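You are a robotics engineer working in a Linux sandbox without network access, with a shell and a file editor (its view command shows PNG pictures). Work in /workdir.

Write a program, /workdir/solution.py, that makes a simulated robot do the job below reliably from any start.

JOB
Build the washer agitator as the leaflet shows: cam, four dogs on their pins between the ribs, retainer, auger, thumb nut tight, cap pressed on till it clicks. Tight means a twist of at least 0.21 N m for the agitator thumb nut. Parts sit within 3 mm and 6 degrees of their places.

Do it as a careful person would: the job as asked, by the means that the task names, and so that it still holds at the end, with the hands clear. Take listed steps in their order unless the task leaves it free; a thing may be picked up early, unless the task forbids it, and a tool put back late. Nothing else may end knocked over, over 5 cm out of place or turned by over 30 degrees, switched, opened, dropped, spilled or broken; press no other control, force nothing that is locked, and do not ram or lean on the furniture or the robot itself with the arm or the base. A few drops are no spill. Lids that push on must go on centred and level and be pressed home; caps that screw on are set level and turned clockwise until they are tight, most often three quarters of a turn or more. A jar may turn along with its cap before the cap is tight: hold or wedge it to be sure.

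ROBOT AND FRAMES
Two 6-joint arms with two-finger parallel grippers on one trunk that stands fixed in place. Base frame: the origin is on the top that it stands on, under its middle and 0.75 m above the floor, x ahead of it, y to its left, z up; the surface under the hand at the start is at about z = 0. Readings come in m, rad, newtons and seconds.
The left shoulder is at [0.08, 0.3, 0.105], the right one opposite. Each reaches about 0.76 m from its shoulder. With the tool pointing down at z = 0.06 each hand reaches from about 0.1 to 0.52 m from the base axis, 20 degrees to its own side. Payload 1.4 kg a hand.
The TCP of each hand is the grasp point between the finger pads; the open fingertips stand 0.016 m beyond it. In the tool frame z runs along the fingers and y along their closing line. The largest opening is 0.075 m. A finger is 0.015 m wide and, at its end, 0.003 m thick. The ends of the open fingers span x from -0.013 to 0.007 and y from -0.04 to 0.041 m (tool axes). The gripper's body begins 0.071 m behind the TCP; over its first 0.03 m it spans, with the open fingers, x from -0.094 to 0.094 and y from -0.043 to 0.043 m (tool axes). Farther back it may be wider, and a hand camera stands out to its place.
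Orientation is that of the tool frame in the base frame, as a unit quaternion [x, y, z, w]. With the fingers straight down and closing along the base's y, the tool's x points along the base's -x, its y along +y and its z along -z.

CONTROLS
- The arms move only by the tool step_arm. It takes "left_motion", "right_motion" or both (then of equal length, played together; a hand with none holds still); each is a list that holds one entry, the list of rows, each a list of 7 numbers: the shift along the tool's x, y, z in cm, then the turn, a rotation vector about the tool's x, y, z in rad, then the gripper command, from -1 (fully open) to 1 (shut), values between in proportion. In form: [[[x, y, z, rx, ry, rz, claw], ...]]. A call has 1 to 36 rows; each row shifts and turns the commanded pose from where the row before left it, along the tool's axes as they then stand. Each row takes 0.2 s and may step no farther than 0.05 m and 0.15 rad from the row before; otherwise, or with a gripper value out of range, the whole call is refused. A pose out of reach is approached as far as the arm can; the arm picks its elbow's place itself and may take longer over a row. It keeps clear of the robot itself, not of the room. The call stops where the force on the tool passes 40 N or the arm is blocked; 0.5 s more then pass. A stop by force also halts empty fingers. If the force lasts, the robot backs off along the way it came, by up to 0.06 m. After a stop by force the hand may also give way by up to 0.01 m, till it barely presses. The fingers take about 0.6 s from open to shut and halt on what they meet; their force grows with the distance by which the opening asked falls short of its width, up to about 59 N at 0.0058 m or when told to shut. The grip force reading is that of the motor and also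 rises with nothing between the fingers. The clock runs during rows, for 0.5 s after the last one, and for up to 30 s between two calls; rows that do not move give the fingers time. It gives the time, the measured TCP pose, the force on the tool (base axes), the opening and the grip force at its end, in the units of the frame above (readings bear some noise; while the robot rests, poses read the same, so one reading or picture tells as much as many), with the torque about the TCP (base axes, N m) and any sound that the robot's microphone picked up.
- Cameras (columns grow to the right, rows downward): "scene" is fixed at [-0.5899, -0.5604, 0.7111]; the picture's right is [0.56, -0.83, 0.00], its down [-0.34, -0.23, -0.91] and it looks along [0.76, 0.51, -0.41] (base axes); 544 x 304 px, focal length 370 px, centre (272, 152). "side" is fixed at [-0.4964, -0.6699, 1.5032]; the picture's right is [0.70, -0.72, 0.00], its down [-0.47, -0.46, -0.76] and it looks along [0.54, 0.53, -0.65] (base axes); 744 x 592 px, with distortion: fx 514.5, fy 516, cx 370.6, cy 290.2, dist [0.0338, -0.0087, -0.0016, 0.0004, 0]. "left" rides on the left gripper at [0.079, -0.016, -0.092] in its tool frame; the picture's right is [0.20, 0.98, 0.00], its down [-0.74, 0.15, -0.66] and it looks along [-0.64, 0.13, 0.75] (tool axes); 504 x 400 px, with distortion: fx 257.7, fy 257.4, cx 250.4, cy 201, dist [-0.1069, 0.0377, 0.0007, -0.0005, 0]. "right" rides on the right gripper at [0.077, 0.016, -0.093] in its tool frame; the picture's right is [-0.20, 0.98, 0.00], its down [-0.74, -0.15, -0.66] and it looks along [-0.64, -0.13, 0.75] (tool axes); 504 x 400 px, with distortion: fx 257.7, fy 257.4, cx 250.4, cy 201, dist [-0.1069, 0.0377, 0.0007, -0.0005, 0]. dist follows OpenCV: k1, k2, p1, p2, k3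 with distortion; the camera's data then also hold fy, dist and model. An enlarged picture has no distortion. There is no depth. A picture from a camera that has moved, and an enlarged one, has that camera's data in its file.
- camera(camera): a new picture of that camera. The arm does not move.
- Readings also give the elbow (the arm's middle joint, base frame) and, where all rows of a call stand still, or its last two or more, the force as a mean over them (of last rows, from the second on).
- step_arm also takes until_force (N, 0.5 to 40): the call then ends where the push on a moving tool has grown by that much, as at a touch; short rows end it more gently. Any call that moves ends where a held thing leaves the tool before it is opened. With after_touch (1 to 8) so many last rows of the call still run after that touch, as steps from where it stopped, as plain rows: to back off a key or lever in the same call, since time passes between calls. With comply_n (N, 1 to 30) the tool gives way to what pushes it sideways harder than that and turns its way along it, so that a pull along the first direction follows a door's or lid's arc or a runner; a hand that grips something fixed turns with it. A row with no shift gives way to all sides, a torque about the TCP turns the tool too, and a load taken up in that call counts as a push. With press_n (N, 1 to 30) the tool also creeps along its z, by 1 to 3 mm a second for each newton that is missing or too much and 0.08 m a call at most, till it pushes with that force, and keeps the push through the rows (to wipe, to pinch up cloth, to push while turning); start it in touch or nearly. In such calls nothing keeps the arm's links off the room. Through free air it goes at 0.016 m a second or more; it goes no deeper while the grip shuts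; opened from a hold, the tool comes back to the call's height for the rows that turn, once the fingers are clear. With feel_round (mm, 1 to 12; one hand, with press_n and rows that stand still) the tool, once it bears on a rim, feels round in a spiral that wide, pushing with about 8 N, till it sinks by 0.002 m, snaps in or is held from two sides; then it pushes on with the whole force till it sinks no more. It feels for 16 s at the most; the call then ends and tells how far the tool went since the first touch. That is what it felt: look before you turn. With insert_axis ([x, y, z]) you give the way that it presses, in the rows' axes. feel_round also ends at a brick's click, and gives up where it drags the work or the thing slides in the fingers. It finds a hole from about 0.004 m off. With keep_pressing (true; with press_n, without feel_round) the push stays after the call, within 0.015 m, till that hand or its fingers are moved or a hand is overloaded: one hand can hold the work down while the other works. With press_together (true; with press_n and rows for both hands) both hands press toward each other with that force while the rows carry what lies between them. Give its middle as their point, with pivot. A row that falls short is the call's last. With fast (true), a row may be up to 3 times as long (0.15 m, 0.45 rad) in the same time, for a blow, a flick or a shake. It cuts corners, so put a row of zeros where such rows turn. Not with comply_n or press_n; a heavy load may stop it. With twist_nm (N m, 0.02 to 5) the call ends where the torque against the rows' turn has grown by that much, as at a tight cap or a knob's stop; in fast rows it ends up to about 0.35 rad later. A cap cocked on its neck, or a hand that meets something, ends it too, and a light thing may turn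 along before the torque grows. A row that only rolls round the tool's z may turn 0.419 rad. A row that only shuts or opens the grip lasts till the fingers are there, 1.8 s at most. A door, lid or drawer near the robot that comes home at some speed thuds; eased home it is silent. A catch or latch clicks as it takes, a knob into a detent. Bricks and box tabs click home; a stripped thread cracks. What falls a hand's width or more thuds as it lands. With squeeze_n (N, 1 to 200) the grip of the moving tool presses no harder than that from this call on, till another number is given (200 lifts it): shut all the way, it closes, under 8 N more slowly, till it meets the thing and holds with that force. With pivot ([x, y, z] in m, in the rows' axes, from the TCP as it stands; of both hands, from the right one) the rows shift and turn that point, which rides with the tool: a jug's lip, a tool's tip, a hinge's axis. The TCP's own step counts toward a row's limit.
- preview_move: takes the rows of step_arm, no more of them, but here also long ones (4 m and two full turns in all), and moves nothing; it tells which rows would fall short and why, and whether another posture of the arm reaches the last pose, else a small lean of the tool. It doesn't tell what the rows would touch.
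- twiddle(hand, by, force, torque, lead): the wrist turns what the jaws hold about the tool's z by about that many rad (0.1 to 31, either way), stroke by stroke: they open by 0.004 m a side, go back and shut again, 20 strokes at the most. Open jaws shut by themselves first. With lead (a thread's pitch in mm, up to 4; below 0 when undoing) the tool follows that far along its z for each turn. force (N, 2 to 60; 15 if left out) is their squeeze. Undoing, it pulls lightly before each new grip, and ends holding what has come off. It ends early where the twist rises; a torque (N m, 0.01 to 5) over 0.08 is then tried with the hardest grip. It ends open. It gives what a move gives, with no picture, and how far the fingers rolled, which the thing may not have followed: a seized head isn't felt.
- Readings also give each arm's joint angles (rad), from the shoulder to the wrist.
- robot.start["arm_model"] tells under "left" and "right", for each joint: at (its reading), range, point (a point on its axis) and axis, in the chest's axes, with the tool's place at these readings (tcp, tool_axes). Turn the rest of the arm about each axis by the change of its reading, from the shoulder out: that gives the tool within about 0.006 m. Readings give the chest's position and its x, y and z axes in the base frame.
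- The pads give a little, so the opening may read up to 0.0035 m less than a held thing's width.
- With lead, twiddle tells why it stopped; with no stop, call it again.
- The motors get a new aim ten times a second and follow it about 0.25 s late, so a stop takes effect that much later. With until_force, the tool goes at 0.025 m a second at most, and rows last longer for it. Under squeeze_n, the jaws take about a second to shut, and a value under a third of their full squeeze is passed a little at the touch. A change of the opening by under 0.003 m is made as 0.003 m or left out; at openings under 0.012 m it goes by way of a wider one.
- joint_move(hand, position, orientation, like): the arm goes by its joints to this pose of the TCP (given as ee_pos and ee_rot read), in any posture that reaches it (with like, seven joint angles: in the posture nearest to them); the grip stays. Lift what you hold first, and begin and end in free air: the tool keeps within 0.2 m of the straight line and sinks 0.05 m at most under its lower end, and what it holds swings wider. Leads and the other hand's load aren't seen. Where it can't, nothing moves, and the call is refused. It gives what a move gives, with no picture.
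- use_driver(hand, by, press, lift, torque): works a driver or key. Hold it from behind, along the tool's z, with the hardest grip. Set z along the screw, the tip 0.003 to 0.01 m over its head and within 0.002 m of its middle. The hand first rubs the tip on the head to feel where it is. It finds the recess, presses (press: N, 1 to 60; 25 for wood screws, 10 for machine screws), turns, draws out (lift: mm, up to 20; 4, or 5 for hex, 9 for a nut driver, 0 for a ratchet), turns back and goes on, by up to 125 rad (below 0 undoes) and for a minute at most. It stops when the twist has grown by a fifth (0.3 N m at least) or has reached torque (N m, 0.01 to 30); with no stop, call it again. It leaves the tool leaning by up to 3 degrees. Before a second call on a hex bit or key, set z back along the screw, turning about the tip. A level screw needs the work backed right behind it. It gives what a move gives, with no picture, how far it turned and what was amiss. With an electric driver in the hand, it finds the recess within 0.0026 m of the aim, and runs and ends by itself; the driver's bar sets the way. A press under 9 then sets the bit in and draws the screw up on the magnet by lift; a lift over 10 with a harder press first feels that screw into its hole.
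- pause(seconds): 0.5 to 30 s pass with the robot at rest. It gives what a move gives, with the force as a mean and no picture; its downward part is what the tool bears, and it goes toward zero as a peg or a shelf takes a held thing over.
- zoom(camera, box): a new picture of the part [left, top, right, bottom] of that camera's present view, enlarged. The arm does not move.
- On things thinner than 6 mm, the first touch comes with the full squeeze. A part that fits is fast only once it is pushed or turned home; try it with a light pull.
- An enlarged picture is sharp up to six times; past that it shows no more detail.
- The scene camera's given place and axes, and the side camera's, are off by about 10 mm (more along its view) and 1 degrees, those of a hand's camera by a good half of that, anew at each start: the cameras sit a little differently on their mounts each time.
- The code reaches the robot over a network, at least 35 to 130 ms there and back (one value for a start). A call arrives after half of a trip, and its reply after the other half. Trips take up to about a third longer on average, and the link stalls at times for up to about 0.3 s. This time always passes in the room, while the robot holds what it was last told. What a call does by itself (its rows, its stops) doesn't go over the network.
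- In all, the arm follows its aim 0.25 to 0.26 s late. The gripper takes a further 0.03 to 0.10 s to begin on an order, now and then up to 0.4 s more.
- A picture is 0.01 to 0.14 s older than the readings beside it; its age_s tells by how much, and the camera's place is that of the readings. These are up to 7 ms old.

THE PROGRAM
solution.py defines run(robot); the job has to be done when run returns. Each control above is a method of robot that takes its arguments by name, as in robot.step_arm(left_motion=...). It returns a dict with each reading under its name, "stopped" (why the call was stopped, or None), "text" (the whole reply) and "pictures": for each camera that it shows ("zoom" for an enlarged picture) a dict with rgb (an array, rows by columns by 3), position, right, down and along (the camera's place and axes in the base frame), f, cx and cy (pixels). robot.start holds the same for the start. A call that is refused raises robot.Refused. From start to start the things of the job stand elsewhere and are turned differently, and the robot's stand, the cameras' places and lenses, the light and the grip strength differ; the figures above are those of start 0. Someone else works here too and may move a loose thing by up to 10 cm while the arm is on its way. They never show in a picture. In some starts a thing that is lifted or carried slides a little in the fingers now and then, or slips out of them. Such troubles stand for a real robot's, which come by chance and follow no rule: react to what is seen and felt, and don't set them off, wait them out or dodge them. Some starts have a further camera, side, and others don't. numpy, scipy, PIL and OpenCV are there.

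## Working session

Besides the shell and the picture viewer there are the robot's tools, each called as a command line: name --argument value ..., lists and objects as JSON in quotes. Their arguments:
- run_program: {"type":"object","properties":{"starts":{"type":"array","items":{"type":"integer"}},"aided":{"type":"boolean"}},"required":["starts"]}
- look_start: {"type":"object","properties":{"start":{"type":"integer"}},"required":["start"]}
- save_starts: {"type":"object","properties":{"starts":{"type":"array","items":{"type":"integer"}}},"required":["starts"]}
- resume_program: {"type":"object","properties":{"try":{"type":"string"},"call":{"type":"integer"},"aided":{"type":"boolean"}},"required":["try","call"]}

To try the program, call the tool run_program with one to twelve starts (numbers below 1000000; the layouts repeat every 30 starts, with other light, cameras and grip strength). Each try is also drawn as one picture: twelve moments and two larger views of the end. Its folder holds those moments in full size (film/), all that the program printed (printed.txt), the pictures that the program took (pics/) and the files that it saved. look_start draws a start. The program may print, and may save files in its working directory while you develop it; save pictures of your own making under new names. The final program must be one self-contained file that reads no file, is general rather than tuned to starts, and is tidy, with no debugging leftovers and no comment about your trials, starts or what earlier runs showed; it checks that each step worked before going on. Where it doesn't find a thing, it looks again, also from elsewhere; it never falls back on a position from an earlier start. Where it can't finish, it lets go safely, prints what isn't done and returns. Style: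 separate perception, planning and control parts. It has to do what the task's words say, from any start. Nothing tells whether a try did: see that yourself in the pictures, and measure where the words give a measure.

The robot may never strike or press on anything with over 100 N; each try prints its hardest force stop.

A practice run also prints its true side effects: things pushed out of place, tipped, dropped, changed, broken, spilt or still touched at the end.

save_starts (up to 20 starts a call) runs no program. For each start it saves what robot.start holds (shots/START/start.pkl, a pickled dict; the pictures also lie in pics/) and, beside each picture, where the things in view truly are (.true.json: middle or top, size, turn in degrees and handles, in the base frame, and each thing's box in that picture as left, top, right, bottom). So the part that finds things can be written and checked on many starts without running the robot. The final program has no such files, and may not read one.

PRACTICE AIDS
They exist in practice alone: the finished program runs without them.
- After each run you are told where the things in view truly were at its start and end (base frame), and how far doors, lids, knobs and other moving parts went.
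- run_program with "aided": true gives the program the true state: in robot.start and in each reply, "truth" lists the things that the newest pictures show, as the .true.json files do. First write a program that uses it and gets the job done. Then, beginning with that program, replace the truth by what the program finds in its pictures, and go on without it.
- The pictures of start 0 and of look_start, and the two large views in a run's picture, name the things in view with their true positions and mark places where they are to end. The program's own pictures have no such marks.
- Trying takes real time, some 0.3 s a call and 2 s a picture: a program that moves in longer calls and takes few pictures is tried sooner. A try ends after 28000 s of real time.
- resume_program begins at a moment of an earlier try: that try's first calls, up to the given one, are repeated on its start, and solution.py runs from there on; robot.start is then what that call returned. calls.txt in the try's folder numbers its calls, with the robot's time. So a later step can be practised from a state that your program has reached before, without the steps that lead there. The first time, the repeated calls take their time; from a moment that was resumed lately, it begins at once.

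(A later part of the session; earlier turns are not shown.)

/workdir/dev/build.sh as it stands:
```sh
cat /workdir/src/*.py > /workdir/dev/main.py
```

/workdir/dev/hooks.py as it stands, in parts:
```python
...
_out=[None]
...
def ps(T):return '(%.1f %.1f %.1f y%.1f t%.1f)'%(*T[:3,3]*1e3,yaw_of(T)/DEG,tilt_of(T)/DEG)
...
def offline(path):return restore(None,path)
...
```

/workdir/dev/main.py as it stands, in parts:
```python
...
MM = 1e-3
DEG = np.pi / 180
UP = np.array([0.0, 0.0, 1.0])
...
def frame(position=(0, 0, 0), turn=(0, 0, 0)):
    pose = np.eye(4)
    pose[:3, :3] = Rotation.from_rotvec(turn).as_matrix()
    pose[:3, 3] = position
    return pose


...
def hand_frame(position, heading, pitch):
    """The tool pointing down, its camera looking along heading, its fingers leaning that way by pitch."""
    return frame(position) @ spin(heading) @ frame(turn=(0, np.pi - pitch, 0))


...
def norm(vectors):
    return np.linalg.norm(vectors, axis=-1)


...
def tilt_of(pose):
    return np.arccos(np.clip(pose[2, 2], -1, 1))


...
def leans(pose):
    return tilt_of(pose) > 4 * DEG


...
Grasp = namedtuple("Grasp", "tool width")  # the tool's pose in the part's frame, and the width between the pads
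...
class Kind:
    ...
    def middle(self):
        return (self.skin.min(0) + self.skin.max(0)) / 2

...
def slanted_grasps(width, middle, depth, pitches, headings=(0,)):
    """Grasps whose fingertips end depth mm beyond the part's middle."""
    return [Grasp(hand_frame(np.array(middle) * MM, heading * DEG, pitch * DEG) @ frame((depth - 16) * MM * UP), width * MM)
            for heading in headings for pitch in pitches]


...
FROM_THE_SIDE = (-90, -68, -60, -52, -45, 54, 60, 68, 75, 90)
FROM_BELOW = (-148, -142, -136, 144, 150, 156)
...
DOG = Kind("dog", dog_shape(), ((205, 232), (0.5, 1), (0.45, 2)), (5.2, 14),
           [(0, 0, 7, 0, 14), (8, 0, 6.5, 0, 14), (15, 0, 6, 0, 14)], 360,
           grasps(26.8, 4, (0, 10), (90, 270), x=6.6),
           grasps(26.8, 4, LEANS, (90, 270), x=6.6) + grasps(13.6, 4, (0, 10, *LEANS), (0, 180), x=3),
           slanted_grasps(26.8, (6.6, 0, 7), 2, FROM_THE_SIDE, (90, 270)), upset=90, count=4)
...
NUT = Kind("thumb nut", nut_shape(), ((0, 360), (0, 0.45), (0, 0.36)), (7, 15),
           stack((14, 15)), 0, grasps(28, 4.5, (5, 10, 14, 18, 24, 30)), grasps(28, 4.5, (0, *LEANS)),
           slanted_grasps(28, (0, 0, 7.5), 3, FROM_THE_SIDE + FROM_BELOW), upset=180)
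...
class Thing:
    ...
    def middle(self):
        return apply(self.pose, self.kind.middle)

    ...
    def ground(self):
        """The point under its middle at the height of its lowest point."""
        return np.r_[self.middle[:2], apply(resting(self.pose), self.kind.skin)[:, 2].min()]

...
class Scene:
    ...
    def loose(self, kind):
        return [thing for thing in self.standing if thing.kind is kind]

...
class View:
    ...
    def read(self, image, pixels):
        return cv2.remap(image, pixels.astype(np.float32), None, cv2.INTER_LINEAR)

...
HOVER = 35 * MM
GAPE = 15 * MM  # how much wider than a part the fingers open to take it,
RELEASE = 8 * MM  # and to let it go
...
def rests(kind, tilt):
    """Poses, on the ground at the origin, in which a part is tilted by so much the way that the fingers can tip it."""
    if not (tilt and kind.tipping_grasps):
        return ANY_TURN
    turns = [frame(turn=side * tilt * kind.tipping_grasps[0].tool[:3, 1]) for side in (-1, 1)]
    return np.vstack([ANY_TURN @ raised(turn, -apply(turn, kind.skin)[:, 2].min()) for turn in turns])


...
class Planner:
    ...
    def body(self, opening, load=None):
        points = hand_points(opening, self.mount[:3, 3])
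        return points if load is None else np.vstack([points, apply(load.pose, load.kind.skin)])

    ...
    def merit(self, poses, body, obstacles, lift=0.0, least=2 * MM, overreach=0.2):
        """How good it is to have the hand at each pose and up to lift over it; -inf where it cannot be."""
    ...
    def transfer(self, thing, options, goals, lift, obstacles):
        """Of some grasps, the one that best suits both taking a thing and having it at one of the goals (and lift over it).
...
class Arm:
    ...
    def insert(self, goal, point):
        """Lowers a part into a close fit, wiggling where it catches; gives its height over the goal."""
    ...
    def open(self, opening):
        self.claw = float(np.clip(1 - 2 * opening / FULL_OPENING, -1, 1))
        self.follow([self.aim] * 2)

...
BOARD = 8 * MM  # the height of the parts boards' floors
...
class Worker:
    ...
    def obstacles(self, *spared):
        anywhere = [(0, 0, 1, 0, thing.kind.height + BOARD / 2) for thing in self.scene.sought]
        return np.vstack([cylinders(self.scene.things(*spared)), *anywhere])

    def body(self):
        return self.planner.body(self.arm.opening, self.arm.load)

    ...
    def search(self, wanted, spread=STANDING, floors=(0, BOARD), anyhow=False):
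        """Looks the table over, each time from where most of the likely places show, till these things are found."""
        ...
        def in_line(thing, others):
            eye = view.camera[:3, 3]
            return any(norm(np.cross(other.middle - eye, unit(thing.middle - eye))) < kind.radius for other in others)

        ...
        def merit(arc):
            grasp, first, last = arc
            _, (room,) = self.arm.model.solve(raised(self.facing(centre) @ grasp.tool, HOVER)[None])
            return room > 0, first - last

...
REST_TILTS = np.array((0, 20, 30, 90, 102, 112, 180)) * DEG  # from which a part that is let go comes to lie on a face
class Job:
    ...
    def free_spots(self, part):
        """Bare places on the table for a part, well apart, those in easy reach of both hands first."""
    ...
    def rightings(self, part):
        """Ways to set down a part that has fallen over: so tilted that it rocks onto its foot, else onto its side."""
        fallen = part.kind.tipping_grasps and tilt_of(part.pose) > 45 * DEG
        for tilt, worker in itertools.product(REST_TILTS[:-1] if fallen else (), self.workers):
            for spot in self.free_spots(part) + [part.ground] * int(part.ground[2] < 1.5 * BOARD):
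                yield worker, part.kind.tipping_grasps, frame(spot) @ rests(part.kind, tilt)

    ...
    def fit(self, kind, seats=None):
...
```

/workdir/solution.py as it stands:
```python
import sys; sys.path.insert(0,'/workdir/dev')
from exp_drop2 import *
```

```bash
cd /workdir; cat > tmp/e2.py <<'EOF'
import sys; sys.path.insert(0,'/workdir/dev'); from sub import sub
sub('25_kinds','''def slanted_grasps(width, middle, depth, pitches, headings=(0,)):
    """Grasps whose fingertips end depth mm beyond the part's middle."""
    return [Grasp(hand_frame(np.array(middle) * MM, heading * DEG, pitch * DEG) @ frame((depth - 16) * MM * UP), width * MM)
            for heading in headings for pitch in pitches]
''','''def slanted_grasps(width, middle, depth, pitches, headings=(0,), turn=(0, 0, 0)):
    """Grasps, all turned about the part's middle, whose fingertips end depth mm beyond that."""
    centre = frame(np.array(middle) * MM, np.array(turn) * DEG)
    return [Grasp(centre @ hand_frame((0, 0, 0), heading * DEG, pitch * DEG) @ frame((depth - 16) * MM * UP), width * MM)
            for heading in headings for pitch in pitches]
''')
sub('25_kinds','''           slanted_grasps(26.8, (6.6, 0, 7), 2, FROM_THE_SIDE, (90, 270)), upset=90, count=4)''',
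'''           slanted_grasps(26.8, (6.6, 0, 7), 1, FROM_THE_SIDE, (90, 270))
           + [grasp for roll in (-90, 90) for grasp in slanted_grasps(14, (9, 0, 7), 2, (-15, 15), (0, 180), (roll, 0, 0))],
           upset=90, count=4)''')
sub('25_kinds','''           slanted_grasps(28, (0, 0, 7.5), 3, FROM_THE_SIDE + FROM_BELOW), upset=180)''',
'''           slanted_grasps(28, (0, 0, 7.5), 3, FROM_THE_SIDE + FROM_BELOW)
           + slanted_grasps(15, (0, 0, 7.5), 6, (-15, 0, 15), (90, 270), (0, 90, 0)), upset=180)''')
sub('25_kinds','''           slanted_grasps(52.5, (0, 0, 13), 4, FROM_THE_SIDE + FROM_BELOW), upset=180)''',
'''           slanted_grasps(52.5, (0, 0, 13), 4, FROM_THE_SIDE + FROM_BELOW)
           + slanted_grasps(30, (0, 0, 15), 0, (-15, 0, 15), (90, 270), (0, 90, 0)), upset=180)''')
sub('50_planning','''< thing.ground[2] + 0.5 * MM]''','''< thing.ground[2] - 0.5 * MM]''')
sub('80_job','''        """Ways to set down a part that has fallen over: so tilted that it rocks onto its foot, else onto its side."""
        fallen = part.kind.tipping_grasps and tilt_of(part.pose) > 45 * DEG
        for tilt, worker in itertools.product(REST_TILTS[:-1] if fallen else (), self.workers):
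            for spot in self.free_spots(part) + [part.ground] * int(part.ground[2] < 1.5 * BOARD):
                yield worker, part.kind.tipping_grasps, frame(spot) @ rests(part.kind, tilt)
''','''        """Ways to set down a part that has fallen over: so tilted that it rocks onto its foot, else onto its side."""
        if part.kind.tipping_grasps and tilt_of(part.pose) > 45 * DEG:
            spots = self.free_spots(part) + [part.ground] * int(part.ground[2] < 1.5 * BOARD)
            for tilt, spot in itertools.product(REST_TILTS[:-1], spots):
                poses = (frame(spot) @ rests(part.kind, tilt))[self.tippable(part, spot) if tilt > 45 * DEG else ...]
                if len(poses):
                    yield from ((worker, part.kind.tipping_grasps, poses) for worker in self.workers)

    def tippable(self, part, spot):
        """Which of the ways to lie on its side at a spot let a hand stand a part up."""
        lying, rocking = (frame(spot) @ rests(part.kind, tilt * DEG) for tilt in (90, 30))
        good = np.zeros(len(lying), bool)
        for worker, grasp in itertools.product(self.workers, part.kind.tipping_grasps):
            hand = worker.planner.body(grasp.width + GAPE), worker.obstacles(part)
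            if worker.planner.merit(rocking @ grasp.tool, *hand, HOVER).max() > -np.inf:
                good |= worker.planner.merit(lying @ grasp.tool, *hand, HOVER) > 1.8
        return good
''')
EOF
python3 tmp/e2.py; sh dev/build.sh; cat > tmp/tip4.py <<'EOF'
import sys; sys.path.insert(0,'/workdir/dev')
from hooks import *
import hooks
hooks._out[0]=open('/dev/null','w')
for path,k in (('runs/030_start32/state_r622.pkl',NUT),('runs/030_start40/state_r315.pkl',DOG)):
    j=offline(path);th=[t for t in j.scene.loose(k) if leans(t.pose)][0]
    for r in range(3):
        t=time.time()
        for w,o,P in j.rightings(th):
            m,g,turn=w.planner.transfer(th,o,P,HOVER,w.obstacles(th))
            if g is not None:break
        else:print('none',time.time()-t);break
        i=w.planner.merit(P@g.tool,w.planner.body(g.width+RELEASE),w.obstacles(th),HOVER).argmax()
        print(k.name,w.arm.hand,len(P),'w %.0f'%(g.width*1e3),ps(P[i]),'m %.1f'%m,'%.0fs'%(time.time()-t))
        if tilt_of(P[i])<1:break
        th.pose=P[i]
EOF
python3 tmp/tip4.py;  cat runs/030_start34/printed.txt | cut -c1-150; grep -n -E "auger|==|!!|DROP" runs/030_start34/log.txt | sed -n '1,200p' | cut -c1-170 | tail -60
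```

```text
thumb nut right 10 w 15 (170.0 80.0 13.7 y-15.0 t90.0) m 2.4 19s
thumb nut right 48 w 28 (170.0 80.0 4.7 y165.0 t20.0) m 2.9 8s
dog right 48 w 27 (150.0 40.0 3.3 y60.0 t30.0) m 2.0 11s
c77 LANDED auger [0.141, -0.203, 0.095] 11
c201 failed Setback('the auger is nowhere to be seen')
c272 LANDED dog [0.152, 0.056, 0.007] 0
c308 Trying to fit the cam: the cam cannot be brought to its place as it is held.
c720 Trying to fit the auger: the auger is not where it was.
c753 Trying to fit the auger: the auger is not where it was.
c882 Trying to fit the auger: the right arm fell short of its aim.
c890 Trying to fit the auger: the auger is not where it was.
c1017 Trying to fit the auger: the auger is nowhere to be seen.
c1142 Trying to fit the auger: the auger is nowhere to be seen.
c1162 Trying to fit the auger: the auger is not where it was.
c1192 Trying to fit the auger: no grasp suits the auger.
c1196 Not done: fit the auger; start the thumb nut; tighten the thumb nut; set the cap on; press the cap home; take the hands away
357:  #247 c777 anyhow auger 0.36 (416.8 -67.3 46.1 y131.8 t34.4) mid [431.9 -85.5  80.8] from [422. -74.  66.] 8.7s
358:  #248 c778 anyhow auger 0.30 (199.7 -318.8 64.1 y79.7 t28.8) mid [ 199.9 -339.   100.9] from [ 232. -434.   66.] 8.2s
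359:  #249 c781 anyhow auger 0.31 (324.2 -388.7 -16.8 y110.7 t18.2) mid [ 335.3 -381.7   23.1] from [ 328. -370.   50.] 6.6s
360:  #250 c782 anyhow auger 0.27 (174.5 89.7 55.3 y105.2 t37.2) mid [199.9  90.   88.7] from [288. 118.  50.] 7.4s
361:  #251 c783 anyhow auger 0.27 (216.8 -123.8 65.4 y-118.9 t36.9) mid [ 224.3 -147.9   99. ] from [ 300. -174.   66.] 8.5s
362:  #252 c786 anyhow auger 0.26 (132.0 -119.2 56.5 y-152.9 t34.5) mid [ 151.2 -105.1   91.1] from [208. -88.  66.] 8.4s
363:  #253 c787 anyhow auger 0.40 (389.0 -200.6 31.2 y134.2 t32.2) mid [ 411.4 -200.4   66.8] from [ 374. -236.   50.] 6.8s
364:  #254 c788 anyhow auger 0.33 (1.4 -118.5 68.2 y-64.7 t32.4) mid [  5.2 -96.3 103.7] from [  24. -112.   42.] 6.1s
365:  #255 c791 anyhow auger 0.33 (298.3 -361.7 31.8 y-157.9 t33.9) mid [ 321.6 -358.7   66.7] from [ 302. -342.   66.] 6.6s
366:  #256 c792 anyhow auger 0.23 (411.8 -469.5 61.8 y-89.6 t15.7) mid [ 412.9 -458.2  102.2] from [ 444. -500.   42.] 7.1s
367:  #257 c793 anyhow auger 0.27 (371.7 -385.2 94.8 y-18.4 t15.3) mid [ 374.5 -395.9  135.3] from [ 440. -400.   50.] 6.9s
368:  #258 c796 anyhow auger 0.33 (416.2 9.4 72.9 y39.6 t1.2) mid [416.1   8.5 114.9] from [464.  16.  42.] 6.6s
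369:  #259 c797 anyhow auger 0.25 (291.2 121.9 11.6 y0.5 t1.8) mid [292.5 121.8  53.6] from [346. 126.  42.] 5.7s
370:  #260 c798 anyhow auger 0.22 (183.1 1.1 82.9 y39.9 t4.9) mid [182.6  -2.5 124.8] from [154.  24.  42.] 7.3s
371:  #261 c802 anyhow auger 0.32 (427.8 1.7 28.9 y131.0 t39.5) mid [454.5   2.9  61.3] from [474.   6.  50.] 5.8s
372:  #262 c803 anyhow auger 0.17 (144.3 86.4 95.3 y125.0 t36.6) mid [167.3  76.6 129. ] from [118. 116.  50.] 6.7s
373:  #263 c804 anyhow auger 0.16 (298.6 154.7 67.3 y130.2 t3.5) mid [300.8 153.3 109.2] from [338. 196.  66.] 6.7s
374:  #264 c807 anyhow auger 0.34 (155.8 -103.4 37.6 y-111.2 t16.4) mid [ 165.1 -110.8   77.9] from [ 176. -200.   42.] 7.2s
375:  #265 c808 anyhow auger 0.23 (465.0 101.2 21.2 y-177.8 t26.8) mid [483.2  96.1  58.7] from [510.  90.  66.] 6.9s
376:  #266 c809 anyhow auger 0.23 (230.6 -265.8 63.3 y-157.0 t35.8) mid [ 238.7 -242.6   97.4] from [ 262. -272.   50.] 8.3s
377:  #267 c812 anyhow auger 0.28 (267.7 121.2 14.7 y-18.7 t49.9) mid [299.9 122.   41.8] from [340. 126.  42.] 6.7s
378:  #268 c813 anyhow auger 0.26 (284.0 -59.0 50.2 y164.5 t44.6) mid [313.5 -59.   80.2] from [334. -92.  42.] 7.0s
379:  #269 c814 anyhow auger 0.17 (260.9 23.2 66.6 y-146.0 t37.6) mid [286.4  20.9  99.9] from [318.  22.  66.] 6.4s
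380:  #270 c817 anyhow auger 0.25 (184.2 -133.5 51.0 y75.7 t34.9) mid [ 175.3 -111.2   85.4] from [ 148. -200.   42.] 6.9s
381:  #271 c818 anyhow auger 0.34 (249.0 -155.3 120.7 y18.3 t29.8) mid [ 249.9 -176.1  157.2] from [ 272. -230.   66.] 7.7s
382:  #272 c819 anyhow auger 0.31 (515.1 -36.7 -1.8 y156.5 t36.3) mid [495.3 -51.7  32.1] from [472. -52.  42.] 7.1s
383:  #273 c822 anyhow auger 0.31 (197.0 -114.5 42.5 y-74.8 t42.6) mid [ 172.2 -128.2   73.4] from [ 168. -212.   42.] 7.7s
384:  #274 c823 anyhow auger 0.26 (276.6 -382.8 41.2 y133.9 t39.8) mid [ 293.8 -362.2   73.5] from [ 276. -306.   50.] 7.6s
385:  #275 c824 anyhow auger 0.29 (84.4 -44.8 59.7 y145.9 t34.8) mid [ 60.4 -43.4  94.2] from [ 68. -78.  50.] 6.9s
386:  #276 c827 anyhow auger 0.32 (238.4 95.0 0.1 y-119.8 t5.1) mid [235.6  92.6  41.9] from [190. 118.  42.] 4.9s
387:  #277 c828 anyhow auger 0.25 (125.8 -164.1 70.5 y134.4 t37.5) mid [ 150.8 -158.8  103.8] from [ 104. -174.   42.] 7.3s
388:  #278 c829 anyhow auger 0.28 (17.4 -76.8 64.0 y164.1 t36.9) mid [  17.4 -102.    97.5] from [  30. -126.   50.] 7.7s
389:  #279 c832 anyhow auger 0.23 (114.1 -98.7 76.8 y65.9 t38.0) mid [ 88.3 -97.5 109.9] from [  32. -158.   66.] 7.4s
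390:  #280 c833 anyhow auger 0.36 (152.7 -133.4 42.2 y9.7 t36.9) mid [ 177.3 -127.9   75.7] from [ 166. -212.   42.] 7.6s
391:  #281 c834 anyhow auger 0.29 (268.5 -219.6 110.2 y-38.2 t15.9) mid [ 268.5 -231.1  150.6] from [ 288. -284.   42.] 7.7s
392:  #282 c837 anyhow auger 0.21 (249.2 45.8 39.3 y141.7 t18.3) mid [252.1  32.9  79.2] from [288.  20.  42.] 6.9s
393:  #283 c838 anyhow auger 0.28 (454.7 3.4 53.2 y-31.3 t15.7) mid [464.7   8.9  93.6] from [478. -40.  42.] 7.0s
394:  #284 c839 anyhow auger 0.19 (237.4 124.9 6.7 y-173.5 t31.4) mid [217.2 133.2  42.5] from [184. 124.  42.] 5.4s
395:  #285 c843 anyhow auger 0.32 (398.2 -223.9 40.7 y160.8 t35.1) mid [ 422.1 -227.6   75.1] from [ 448. -272.   66.] 6.3s
396:  #286 c844 anyhow auger 0.26 (221.3 -385.5 47.9 y10.8 t41.6) mid [ 249.1 -382.9   79.3] from [ 280. -374.   42.] 6.4s
397:  #287 c845 anyhow auger 0.24 (335.4 -363.7 22.1 y50.1 t9.6) mid [ 342.3 -362.3   63.5] from [ 404. -404.   42.] 7.2s
398:  #288 c848 anyhow auger 0.26 (403.9 -213.7 59.1 y-143.1 t37.5) mid [ 378.5 -210.7   92.4] from [ 372. -214.   66.] 8.9s
399:  #289 c849 anyhow auger 0.32 (453.4 -75.3 37.6 y-34.4 t35.1) mid [429.7 -70.8  72. ] from [420. -74.  66.] 9.0s
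400:  #290 c850 anyhow auger 0.27 (354.6 -245.2 78.0 y49.4 t36.2) mid [ 375.5 -258.7  111.9] from [ 396. -340.   66.] 8.4s
401:  #291 c853 anyhow auger 0.27 (317.3 -342.0 72.8 y45.6 t35.2) mid [ 322.1 -318.2  107.1] from [ 418. -406.   66.] 8.0s
402:  #292 c854 anyhow auger 0.34 (437.2 -26.1 9.4 y9.8 t16.6) mid [437.7 -38.1  49.7] from [412. -52.  66.] 7.9s
403:  #293 c855 anyhow auger 0.40 (451.5 -193.5 36.3 y20.0 t4.0) mid [ 451.3 -190.6   78.2] from [ 486. -200.   50.] 8.8s
404:  #294 c858 anyhow auger 0.30 (335.7 -196.8 79.3 y144.0 t33.0) mid [ 358.5 -195.7  114.5] from [ 396. -236.   42.] 7.8s
405:  #295 c859 anyhow auger 0.22 (303.4 3.7 3.2 y-94.0 t35.6) mid [325.7  -6.3  37.3] from [338. -20.  50.] 8.4s
406:  #296 c860 anyhow auger 0.25 (223.9 -424.4 8.2 y50.7 t17.9) mid [ 236.6 -422.4   48.2] from [ 286. -460.   42.] 7.3s
407:  #297 c863 anyhow auger 0.28 (238.9 -358.7 49.5 y-14.3 t34.3) mid [ 231.1 -336.4   84.2] from [ 326. -368.   50.] 6.3s
408:  #298 c864 anyhow auger 0.23 (190.5 113.2 45.8 y137.7 t36.2) mid [214.  105.4  79.7] from [288. 122.  50.] 7.6s
409:  #299 c865 anyhow auger 0.37 (187.0 -115.8 38.3 y-18.5 t25.1) mid [ 174.5 -103.1   76.4] from [206. -98.  66.] 8.4s
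410:  #300 c868 anyhow auger 0.24 (165.1 -108.2 58.2 y-51.9 t21.5) mid [ 150.8 -114.    97.3] from [208. -88.  66.] 8.6s
411:  #301 c869 anyhow auger 0.44 (325.5 -198.3 72.0 y155.6 t33.5) mid [ 348.7 -198.6  107. ] from [ 354. -236.   50.] 6.7s
412:  #302 c870 anyhow auger 0.34 (111.4 -145.6 92.2 y39.5 t4.0) mid [ 109.4 -147.7  134.1] from [  82. -112.   42.] 8.4s
413:  #303 c873 anyhow auger 0.32 (419.5 -230.4 52.6 y-160.7 t29.4) mid [ 400.  -237.3   89.2] from [ 450. -234.   50.] 5.5s
414:  #304 c874 anyhow auger 0.25 (293.3 -344.1 47.7 y-7.8 t30.4) mid [ 313.8 -349.9   84. ] from [ 308. -378.   42.] 8.4s
415:  #305 c875 anyhow auger 0.26 (248.5 -278.7 108.7 y70.7 t21.4) mid [ 263.2 -283.1  147.8] from [ 262. -270.   66.] 7.6s
416:  #306 c878 anyhow auger 0.31 (406.1 -186.7 52.9 y-143.0 t30.6) mid [ 392.2 -203.    89. ] from [ 392. -216.   66.] 6.8s
```

```bash
cd /workdir; grep -n -E "auger|==|!!|DROP" runs/030_start34/log.txt | awk '!/anyhow auger 0\.[0-3]/' | cut -c1-150 | sed -n '1,46p'; python3 - <<'EOF'
from PIL import Image
im=Image.open('/workdir/runs/030_start34/film.png');print(im.size)
EOF
```

```text
3:== c2 find the base t=0 cpu=1 wall=04:21:18 rss=137
14:  #12 c22 detect auger 0.83 (286.9 -408.3 7.4 y-89.9 t0.6) 1.2s
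15:  #13 c23 sight auger 0.80 (286.5 -408.6 7.4 y-88.0 t1.1) d [-0.3 -0.3 -0. ] [-0.7  0.9  1.9] 0.4s
20:== c25 find the parts t=31 cpu=13 wall=04:22:27 rss=171
44:  #40 c65 sight auger 0.84 (288.7 -407.7 7.6 y-86.8 t0.7) d [2.1 0.9 0.2] [-0.6 -0.4  1.3] 0.3s
47:  #41 c73 sight_load auger 0.79 (28.2 -0.1 76.1 y-43.9 t152.9) d [ 0.5 -0.1 -0.5] [-0.6  0.1  0.1] 0.3s
48:   c63-73 take right auger (288.7 -407.7 7.6 y-86.8 t0.7)
51:DROP auger (136.7 -201.9 98.8 y-74.5 t4.4)
53:!! c77 LANDED auger [0.141, -0.203, 0.095] 11
64:  #51 c95 anyhow auger 0.41 (339.0 -188.8 71.7 y153.2 t37.7) mid [ 364.7 -188.6  105. ] from [ 348. -222.   66.] 7.3s
92:  #79 c143 anyhow auger 0.44 (255.3 -160.9 112.3 y-79.3 t28.1) mid [ 256.3 -180.7  149.4] from [ 280. -252.   50.] 10.4s
127:!! c201 failed Setback('the auger is nowhere to be seen')
128:== c201 recover right opening 74.9
143:  #128 c229 anyhow auger 0.57 (252.4 -188.7 99.6 y-83.0 t28.8) mid [ 272.6 -189.   136.4] from [ 310. -194.   42.] 7.0s
157:DROP dog (152.8 -38.1 88.3 y165.4 t0.3)
158:!! c272 LANDED dog [0.152, 0.056, 0.007] 0
160:== c275 fit the cam t=1005 cpu=736 wall=04:52:37 rss=190
176:!! c308 Trying to fit the cam: the cam cannot be brought to its place as it is held.
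177:== c308 recover right opening 21.1
198:== c389 fit dog 1 t=1159 cpu=758 wall=04:55:58 rss=190
221:== c453 fit dog 2 t=1244 cpu=769 wall=04:57:55 rss=190
250:== c526 fit dog 3 t=1342 cpu=783 wall=05:00:24 rss=190
279:== c598 fit dog 4 t=1441 cpu=795 wall=05:02:50 rss=190
308:== c677 fit the retainer t=1545 cpu=808 wall=05:05:18 rss=190
323:== c717 fit the auger t=1585 cpu=813 wall=05:06:29 rss=190
324:  #218 c720 sight auger 0.12 (250.0 -187.0 98.0 y-81.9 t28.2) d [-2.4  1.6 -1.5] [-1.5 -0.6  1. ] 0.3s
325:!! c720 Trying to fit the auger: the auger is not where it was.
326:== c720 recover right opening 67.4
341:  #233 c749 anyhow auger 0.52 (325.8 -198.2 71.8 y165.6 t33.5) mid [ 349.  -198.5  106.8] from [ 354. -236.   50.] 6.2s
343:  #235 c753 sight auger 0.17 (328.9 -204.4 76.2 y165.5 t35.0) d [ 3.1 -6.2  4.4] [ 3.8  1.2 -2.4] 0.4s
344:!! c753 Trying to fit the auger: the auger is not where it was.
345:== c753 recover right opening 67.4
363:  #253 c787 anyhow auger 0.40 (389.0 -200.6 31.2 y134.2 t32.2) mid [ 411.4 -200.4   66.8] from [ 374. -236.   50.] 6.8s
403:  #293 c855 anyhow auger 0.40 (451.5 -193.5 36.3 y20.0 t4.0) mid [ 451.3 -190.6   78.2] from [ 486. -200.   50.] 8.8s
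411:  #301 c869 anyhow auger 0.44 (325.5 -198.3 72.0 y155.6 t33.5) mid [ 348.7 -198.6  107. ] from [ 354. -236.   50.] 6.7s
417:  #307 c879 anyhow auger 0.51 (590.7 21.6 16.1 y70.2 t12.5) mid [582.   24.5  57.1] from [550.  16.  66.] 7.2s
419:!! c882 Trying to fit the auger: the right arm fell short of its aim.
420:== c882 recover right opening 67.5
423:  #310 c890 sight auger 0.25 (592.6 18.9 26.8 y70.2 t10.4) d [ 1.9 -2.8 10.7] [ 0.4  2.  -0. ] 0.4s
424:!! c890 Trying to fit the auger: the auger is not where it was.
425:== c890 recover right opening 67.4
499:!! c1017 Trying to fit the auger: the auger is nowhere to be seen.
500:== c1017 recover right opening 67.4
506:  #389 c1032 anyhow auger 0.44 (260.5 -238.4 57.8 y-9.6 t25.7) mid [ 261.  -256.6   95.7] from [ 286. -198.   66.] 7.6s
526:  #409 c1066 anyhow auger 0.41 (534.8 -42.4 -21.5 y115.7 t38.5) mid [560.6 -47.1  11.3] from [550. -56.  50.] 7.1s
547:  #430 c1101 anyhow auger 0.42 (224.8 -213.5 92.8 y-89.9 t32.1) mid [ 225.8 -235.8  128.4] from [ 266. -296.   50.] 9.1s
(1280, 1000)
```

View /workdir/runs/030_start34/film.png

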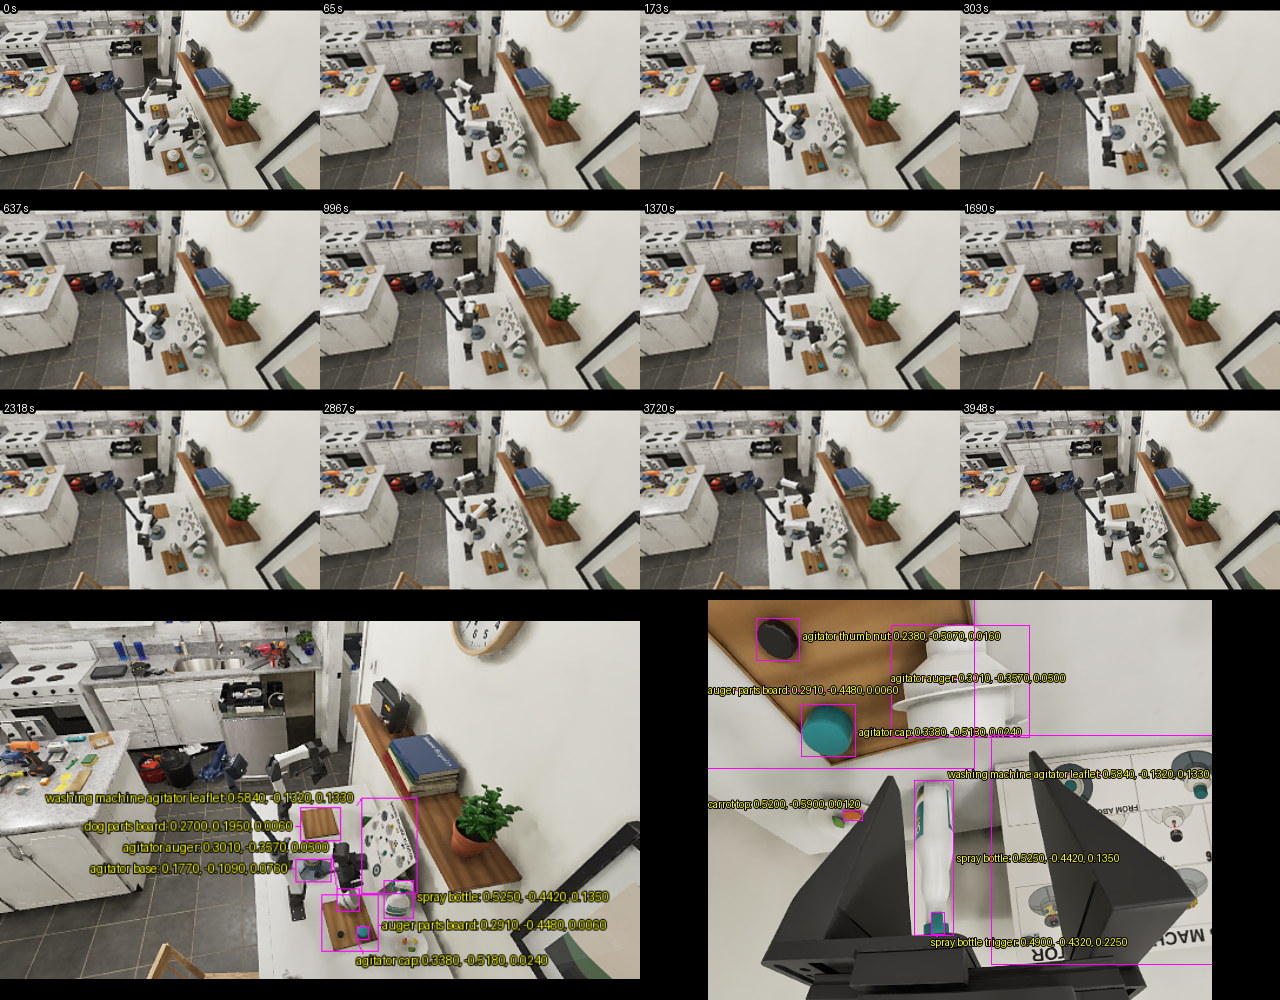

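```bash
cd /workdir; grep -l "left the tool" runs/*/log.txt runs/*/printed.txt 2>/dev/null | xargs grep -h -c "left the tool" | wc -l; grep "left the tool" runs/*/log.txt | grep STOP | cut -c1-110; ls runs | wc -l; python3 - <<'EOF'
import re,glob,collections
import numpy as np
res=collections.defaultdict(lambda:[[],[]])
for f in glob.glob('/workdir/runs/030_*/log.txt'):
    T=[]
    for l in open(f.replace('log.txt','truth.txt')):
        c=int(l.split()[0][1:])
        for m in re.finditer(r'([a-z ]+) \[ *(-?\d+) +(-?\d+) +(-?\d+)\]',l):T.append((c,m[1].strip(),np.array(list(map(float,m.groups()[1:])))))
    for l in open(f):
        m=re.search(r'c(\d+) anyhow ([a-z ]+) (0\.\d+).*mid \[([^\]]*)\]',l)
        if m:
            c=int(m[1]);p=np.array(m[4].split(),float);k=m[2]
            d=[np.linalg.norm(q-p) for cc,n,q in T if abs(cc-c)<3 and n.endswith(k)]
            res[k][bool(d) and min(d)<12].append(float(m[3]))
for k,(f,t) in res.items():print(k,'true',sorted(t),'false',sorted(f)[-8:],len(f))
EOF
```

```text
18
runs/026_start1/log.txt:  c99 STOP stopped in row 4 (right hand): the held thing left the tool; the commanded 
runs/027_start12/log.txt:  c67 STOP stopped in row 9 (left hand): the held thing left the tool; the commanded 
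runs/027_start4/log.txt:  c493 STOP stopped in row 8 (right hand): the held thing left the tool; the commanded
runs/027_start4/log.txt:  c747 STOP stopped in row 8 (right hand): the held thing left the tool; the commanded
runs/029_start15/log.txt:  c95 STOP stopped in row 8 (right hand): the held thing left the tool; the commanded
runs/029_start19/log.txt:  c67 STOP stopped in row 4 (left hand): the held thing left the tool; the commanded 
runs/029_start19/log.txt:  c679 STOP stopped in row 1 (left hand): the held thing left the tool; the commanded
runs/029_start24/log.txt:  c703 STOP stopped in row 5 (right hand): the held thing left the tool; the commande
runs/030_start35/log.txt:  c151 STOP stopped in row 6 (right hand): the held thing left the tool; the commande
runs/030_start35/log.txt:  c800 STOP stopped in row 7 (right hand): the held thing left the tool; the commande
runs/030_start38/log.txt:  c110 STOP stopped in row 6 (right hand): the held thing left the tool; the commande
runs/030_start40/log.txt:  c663 STOP stopped in row 6 (right hand): the held thing left the tool; the commande
70Traceback (most recent call last):
  File "<stdin>", line 14, in <module>
TypeError: list indices must be integers or slices, not numpy.bool
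```

```bash
cd /workdir; python3 - <<'EOF'
import re,glob,collections
import numpy as np
res=collections.defaultdict(lambda:[[],[]])
for f in glob.glob('/workdir/runs/030_*/log.txt'):
    T=[]
    for l in open(f.replace('log.txt','truth.txt')):
        c=int(l.split()[0][1:])
        for m in re.finditer(r'([a-z ]+) \[ *(-?\d+) +(-?\d+) +(-?\d+)\]',l):T.append((c,m[1].strip(),np.array(list(map(float,m.groups()[1:])))))
    for l in open(f):
        m=re.search(r'c(\d+) anyhow ([a-z ]+) (0\.\d+).*mid \[([^\]]*)\]',l)
        if m:
            c=int(m[1]);p=np.array(m[4].split(),float);k=m[2]
            d=[np.linalg.norm(q-p) for cc,n,q in T if abs(cc-c)<3 and n.endswith(k)]
            res[k][int(bool(d) and min(d)<12)].append(float(m[3]))
for k,(f,t) in res.items():print(k,'true',sorted(t),'false',sorted(f)[-8:],len(f))
for f in sorted(glob.glob('/workdir/runs/*/log.txt')):
    L=open(f).read().split('\n')
    for i,l in enumerate(L):
        if 'STOP' in l and 'left the tool' in l:
            tk=[x for x in L[:i] if ' take ' in x or 'shut' in x][-1:]
            nx=[x for x in L[i:] if re.search(r'(anyhow|detect|sight) [a-z ]+ 0\.[6-9]',x) and 'base' not in x][:1]
            print(f.split('/')[3],l[:7],tk[0][:70].strip(),'->',nx and nx[0][:75].strip())
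EOF
```

```text
cap true [0.66, 0.66, 0.68, 0.7, 0.7, 0.71, 0.72, 0.75, 0.79, 0.8, 0.83, 0.83, 0.84, 0.85, 0.86, 0.86] false [0.3, 0.32, 0.45, 0.58, 0.67, 0.74, 0.74] 7
retainer true [0.78, 0.85, 0.86] false [0.18, 0.18, 0.2, 0.24, 0.27, 0.57] 6
cam true [0.74, 0.77, 0.77, 0.82] false [0.74] 1
dog true [0.68, 0.68, 0.68, 0.69, 0.69, 0.69, 0.69, 0.7, 0.7, 0.7, 0.7, 0.7, 0.7, 0.7, 0.7, 0.71, 0.74, 0.75, 0.78, 0.81, 0.86, 0.87] false [0.71] 1
auger true [0.57] false [0.44, 0.44, 0.44, 0.45, 0.51, 0.52, 0.57, 0.73] 339
thumb nut true [0.6, 0.76, 0.78] false [0.0, 0.04, 0.2, 0.46] 4
026_start1   c99 S c98-98 shut 20.8 mm 22 N -> #45 c107 detect cam 0.77 (147.1 50.2 2.1 y32.4 t0.3) 0.5s
027_start12   c67 S c58-66 take left cam (248.9 314.0 8.9 y16.3 t0.5) -> #134 c274 detect cam 0.8s
027_start4   c493  c483-492 take right auger (284.2 -422.3 4.9 y-104.4 t0.9) -> #117 c500 detect auger 0.6s
027_start4   c747  c737-746 take right cap (330.1 -532.1 6.1 y-44.7 t0.5) -> #159 c772 detect cap 0.79 (357.1 -443.5 3.2 y0.0 t0.2) 0.2s
029_start15   c95 S c83-94 take right cam (148.4 42.9 1.9 y0.0 t0.4) -> #42 c104 detect cam 0.73 (197.3 29.3 6.3 y83.0 t0.1) 0.4s
029_start19   c67 S c66-66 shut 20.7 mm 22 N -> #39 c77 detect cam 0.69 (273.2 254.1 9.4 y86.2 t0.2) 0.4s
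029_start19   c679  c667-676 take left auger (198.2 6.9 4.0 y74.2 t1.0) -> #154 c689 detect auger 0.64 (144.6 8.8 1.7 y108.0 t0.1) 1.9s
029_start24   c703  c693-702 take right cap (385.5 -522.2 6.1 y-0.1 t0.7) -> #150 c711 detect cap 0.75 (350.4 -505.2 8.8 y-0.0 t0.0) 0.3s
030_start35   c151  c141-150 take right cam (152.3 71.0 1.3 y29.9 t0.5) -> #53 c161 anyhow cam 0.82 (176.2 34.4 0.9 y30.9 t0.6) mid [176.1  34.5  18
030_start35   c800  c789-799 take right cap (363.0 -550.2 7.7 y6.6 t0.7) -> #160 c809 anyhow cap 0.86 (335.3 -515.9 8.5 y-116.8 t0.6) mid [ 335.4 -51
030_start38   c110  c100-109 take right cam (155.7 37.3 2.8 y0.9 t0.8) -> #46 c117 anyhow cam 0.77 (193.4 0.9 1.8 y78.7 t0.4) mid [193.5   0.8  19.
030_start40   c663  c653-662 take right dog (180.5 125.7 8.6 y8.7 t88.5) -> #141 c673 anyhow dog 0.78 (182.4 -26.0 12.1 y153.9 t91.5) mid [179.2 -16.
```

```bash
cd /workdir; cat > tmp/e3.py <<'EOF'
import sys; sys.path.insert(0,'/workdir/dev'); from sub import sub
sub('70_skills','''                if fit and not in_line(seen, known):''','''                if fit and fit.score > SURE_FIT and not in_line(seen, known):''')
sub('30_vision','''GOOD_FIT = 0.45
''','''GOOD_FIT = 0.45
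SURE_FIT = 0.58  # needed where neither the place nor the attitude is known
''')
sub('80_job','''            except Setback as setback:
                print(f"Trying to {name}: {setback}.")''','''            except (Setback, ValueError) as setback:  # the latter when a search for the best has nothing to choose from
                print(f"Trying to {name}: {setback}.")''')
sub('80_job','''            except Setback as setback:
                print(f"Withdrawing''','''            except (Setback, ValueError) as setback:
                print(f"Withdrawing''')
EOF
python3 tmp/e3.py; sh dev/build.sh; printf "import sys; sys.path.insert(0,'/workdir/dev')\nfrom hooks import *\n" > solution.py; (timeout 560 python3 dev/mc.py base 3 0 7 19 2>&1 | tail -12 | cut -c1-200); df -h /workdir | tail -1
```

```text
0 30s turns 1 ['base (256.6 -37.7 0.0 y80.5 t0.0)']
7 13s turns 1 ['base (253.3 -203.0 0.0 y-105.6 t0.0)', 'shift [10. 30.  0.]']
19 13s turns 2 ['base (228.1 -174.8 0.0 y173.4 t0.0)', 'shift [15. 30.  0.]']
/dev/vda        252G  6.4G   75G   8% /
```

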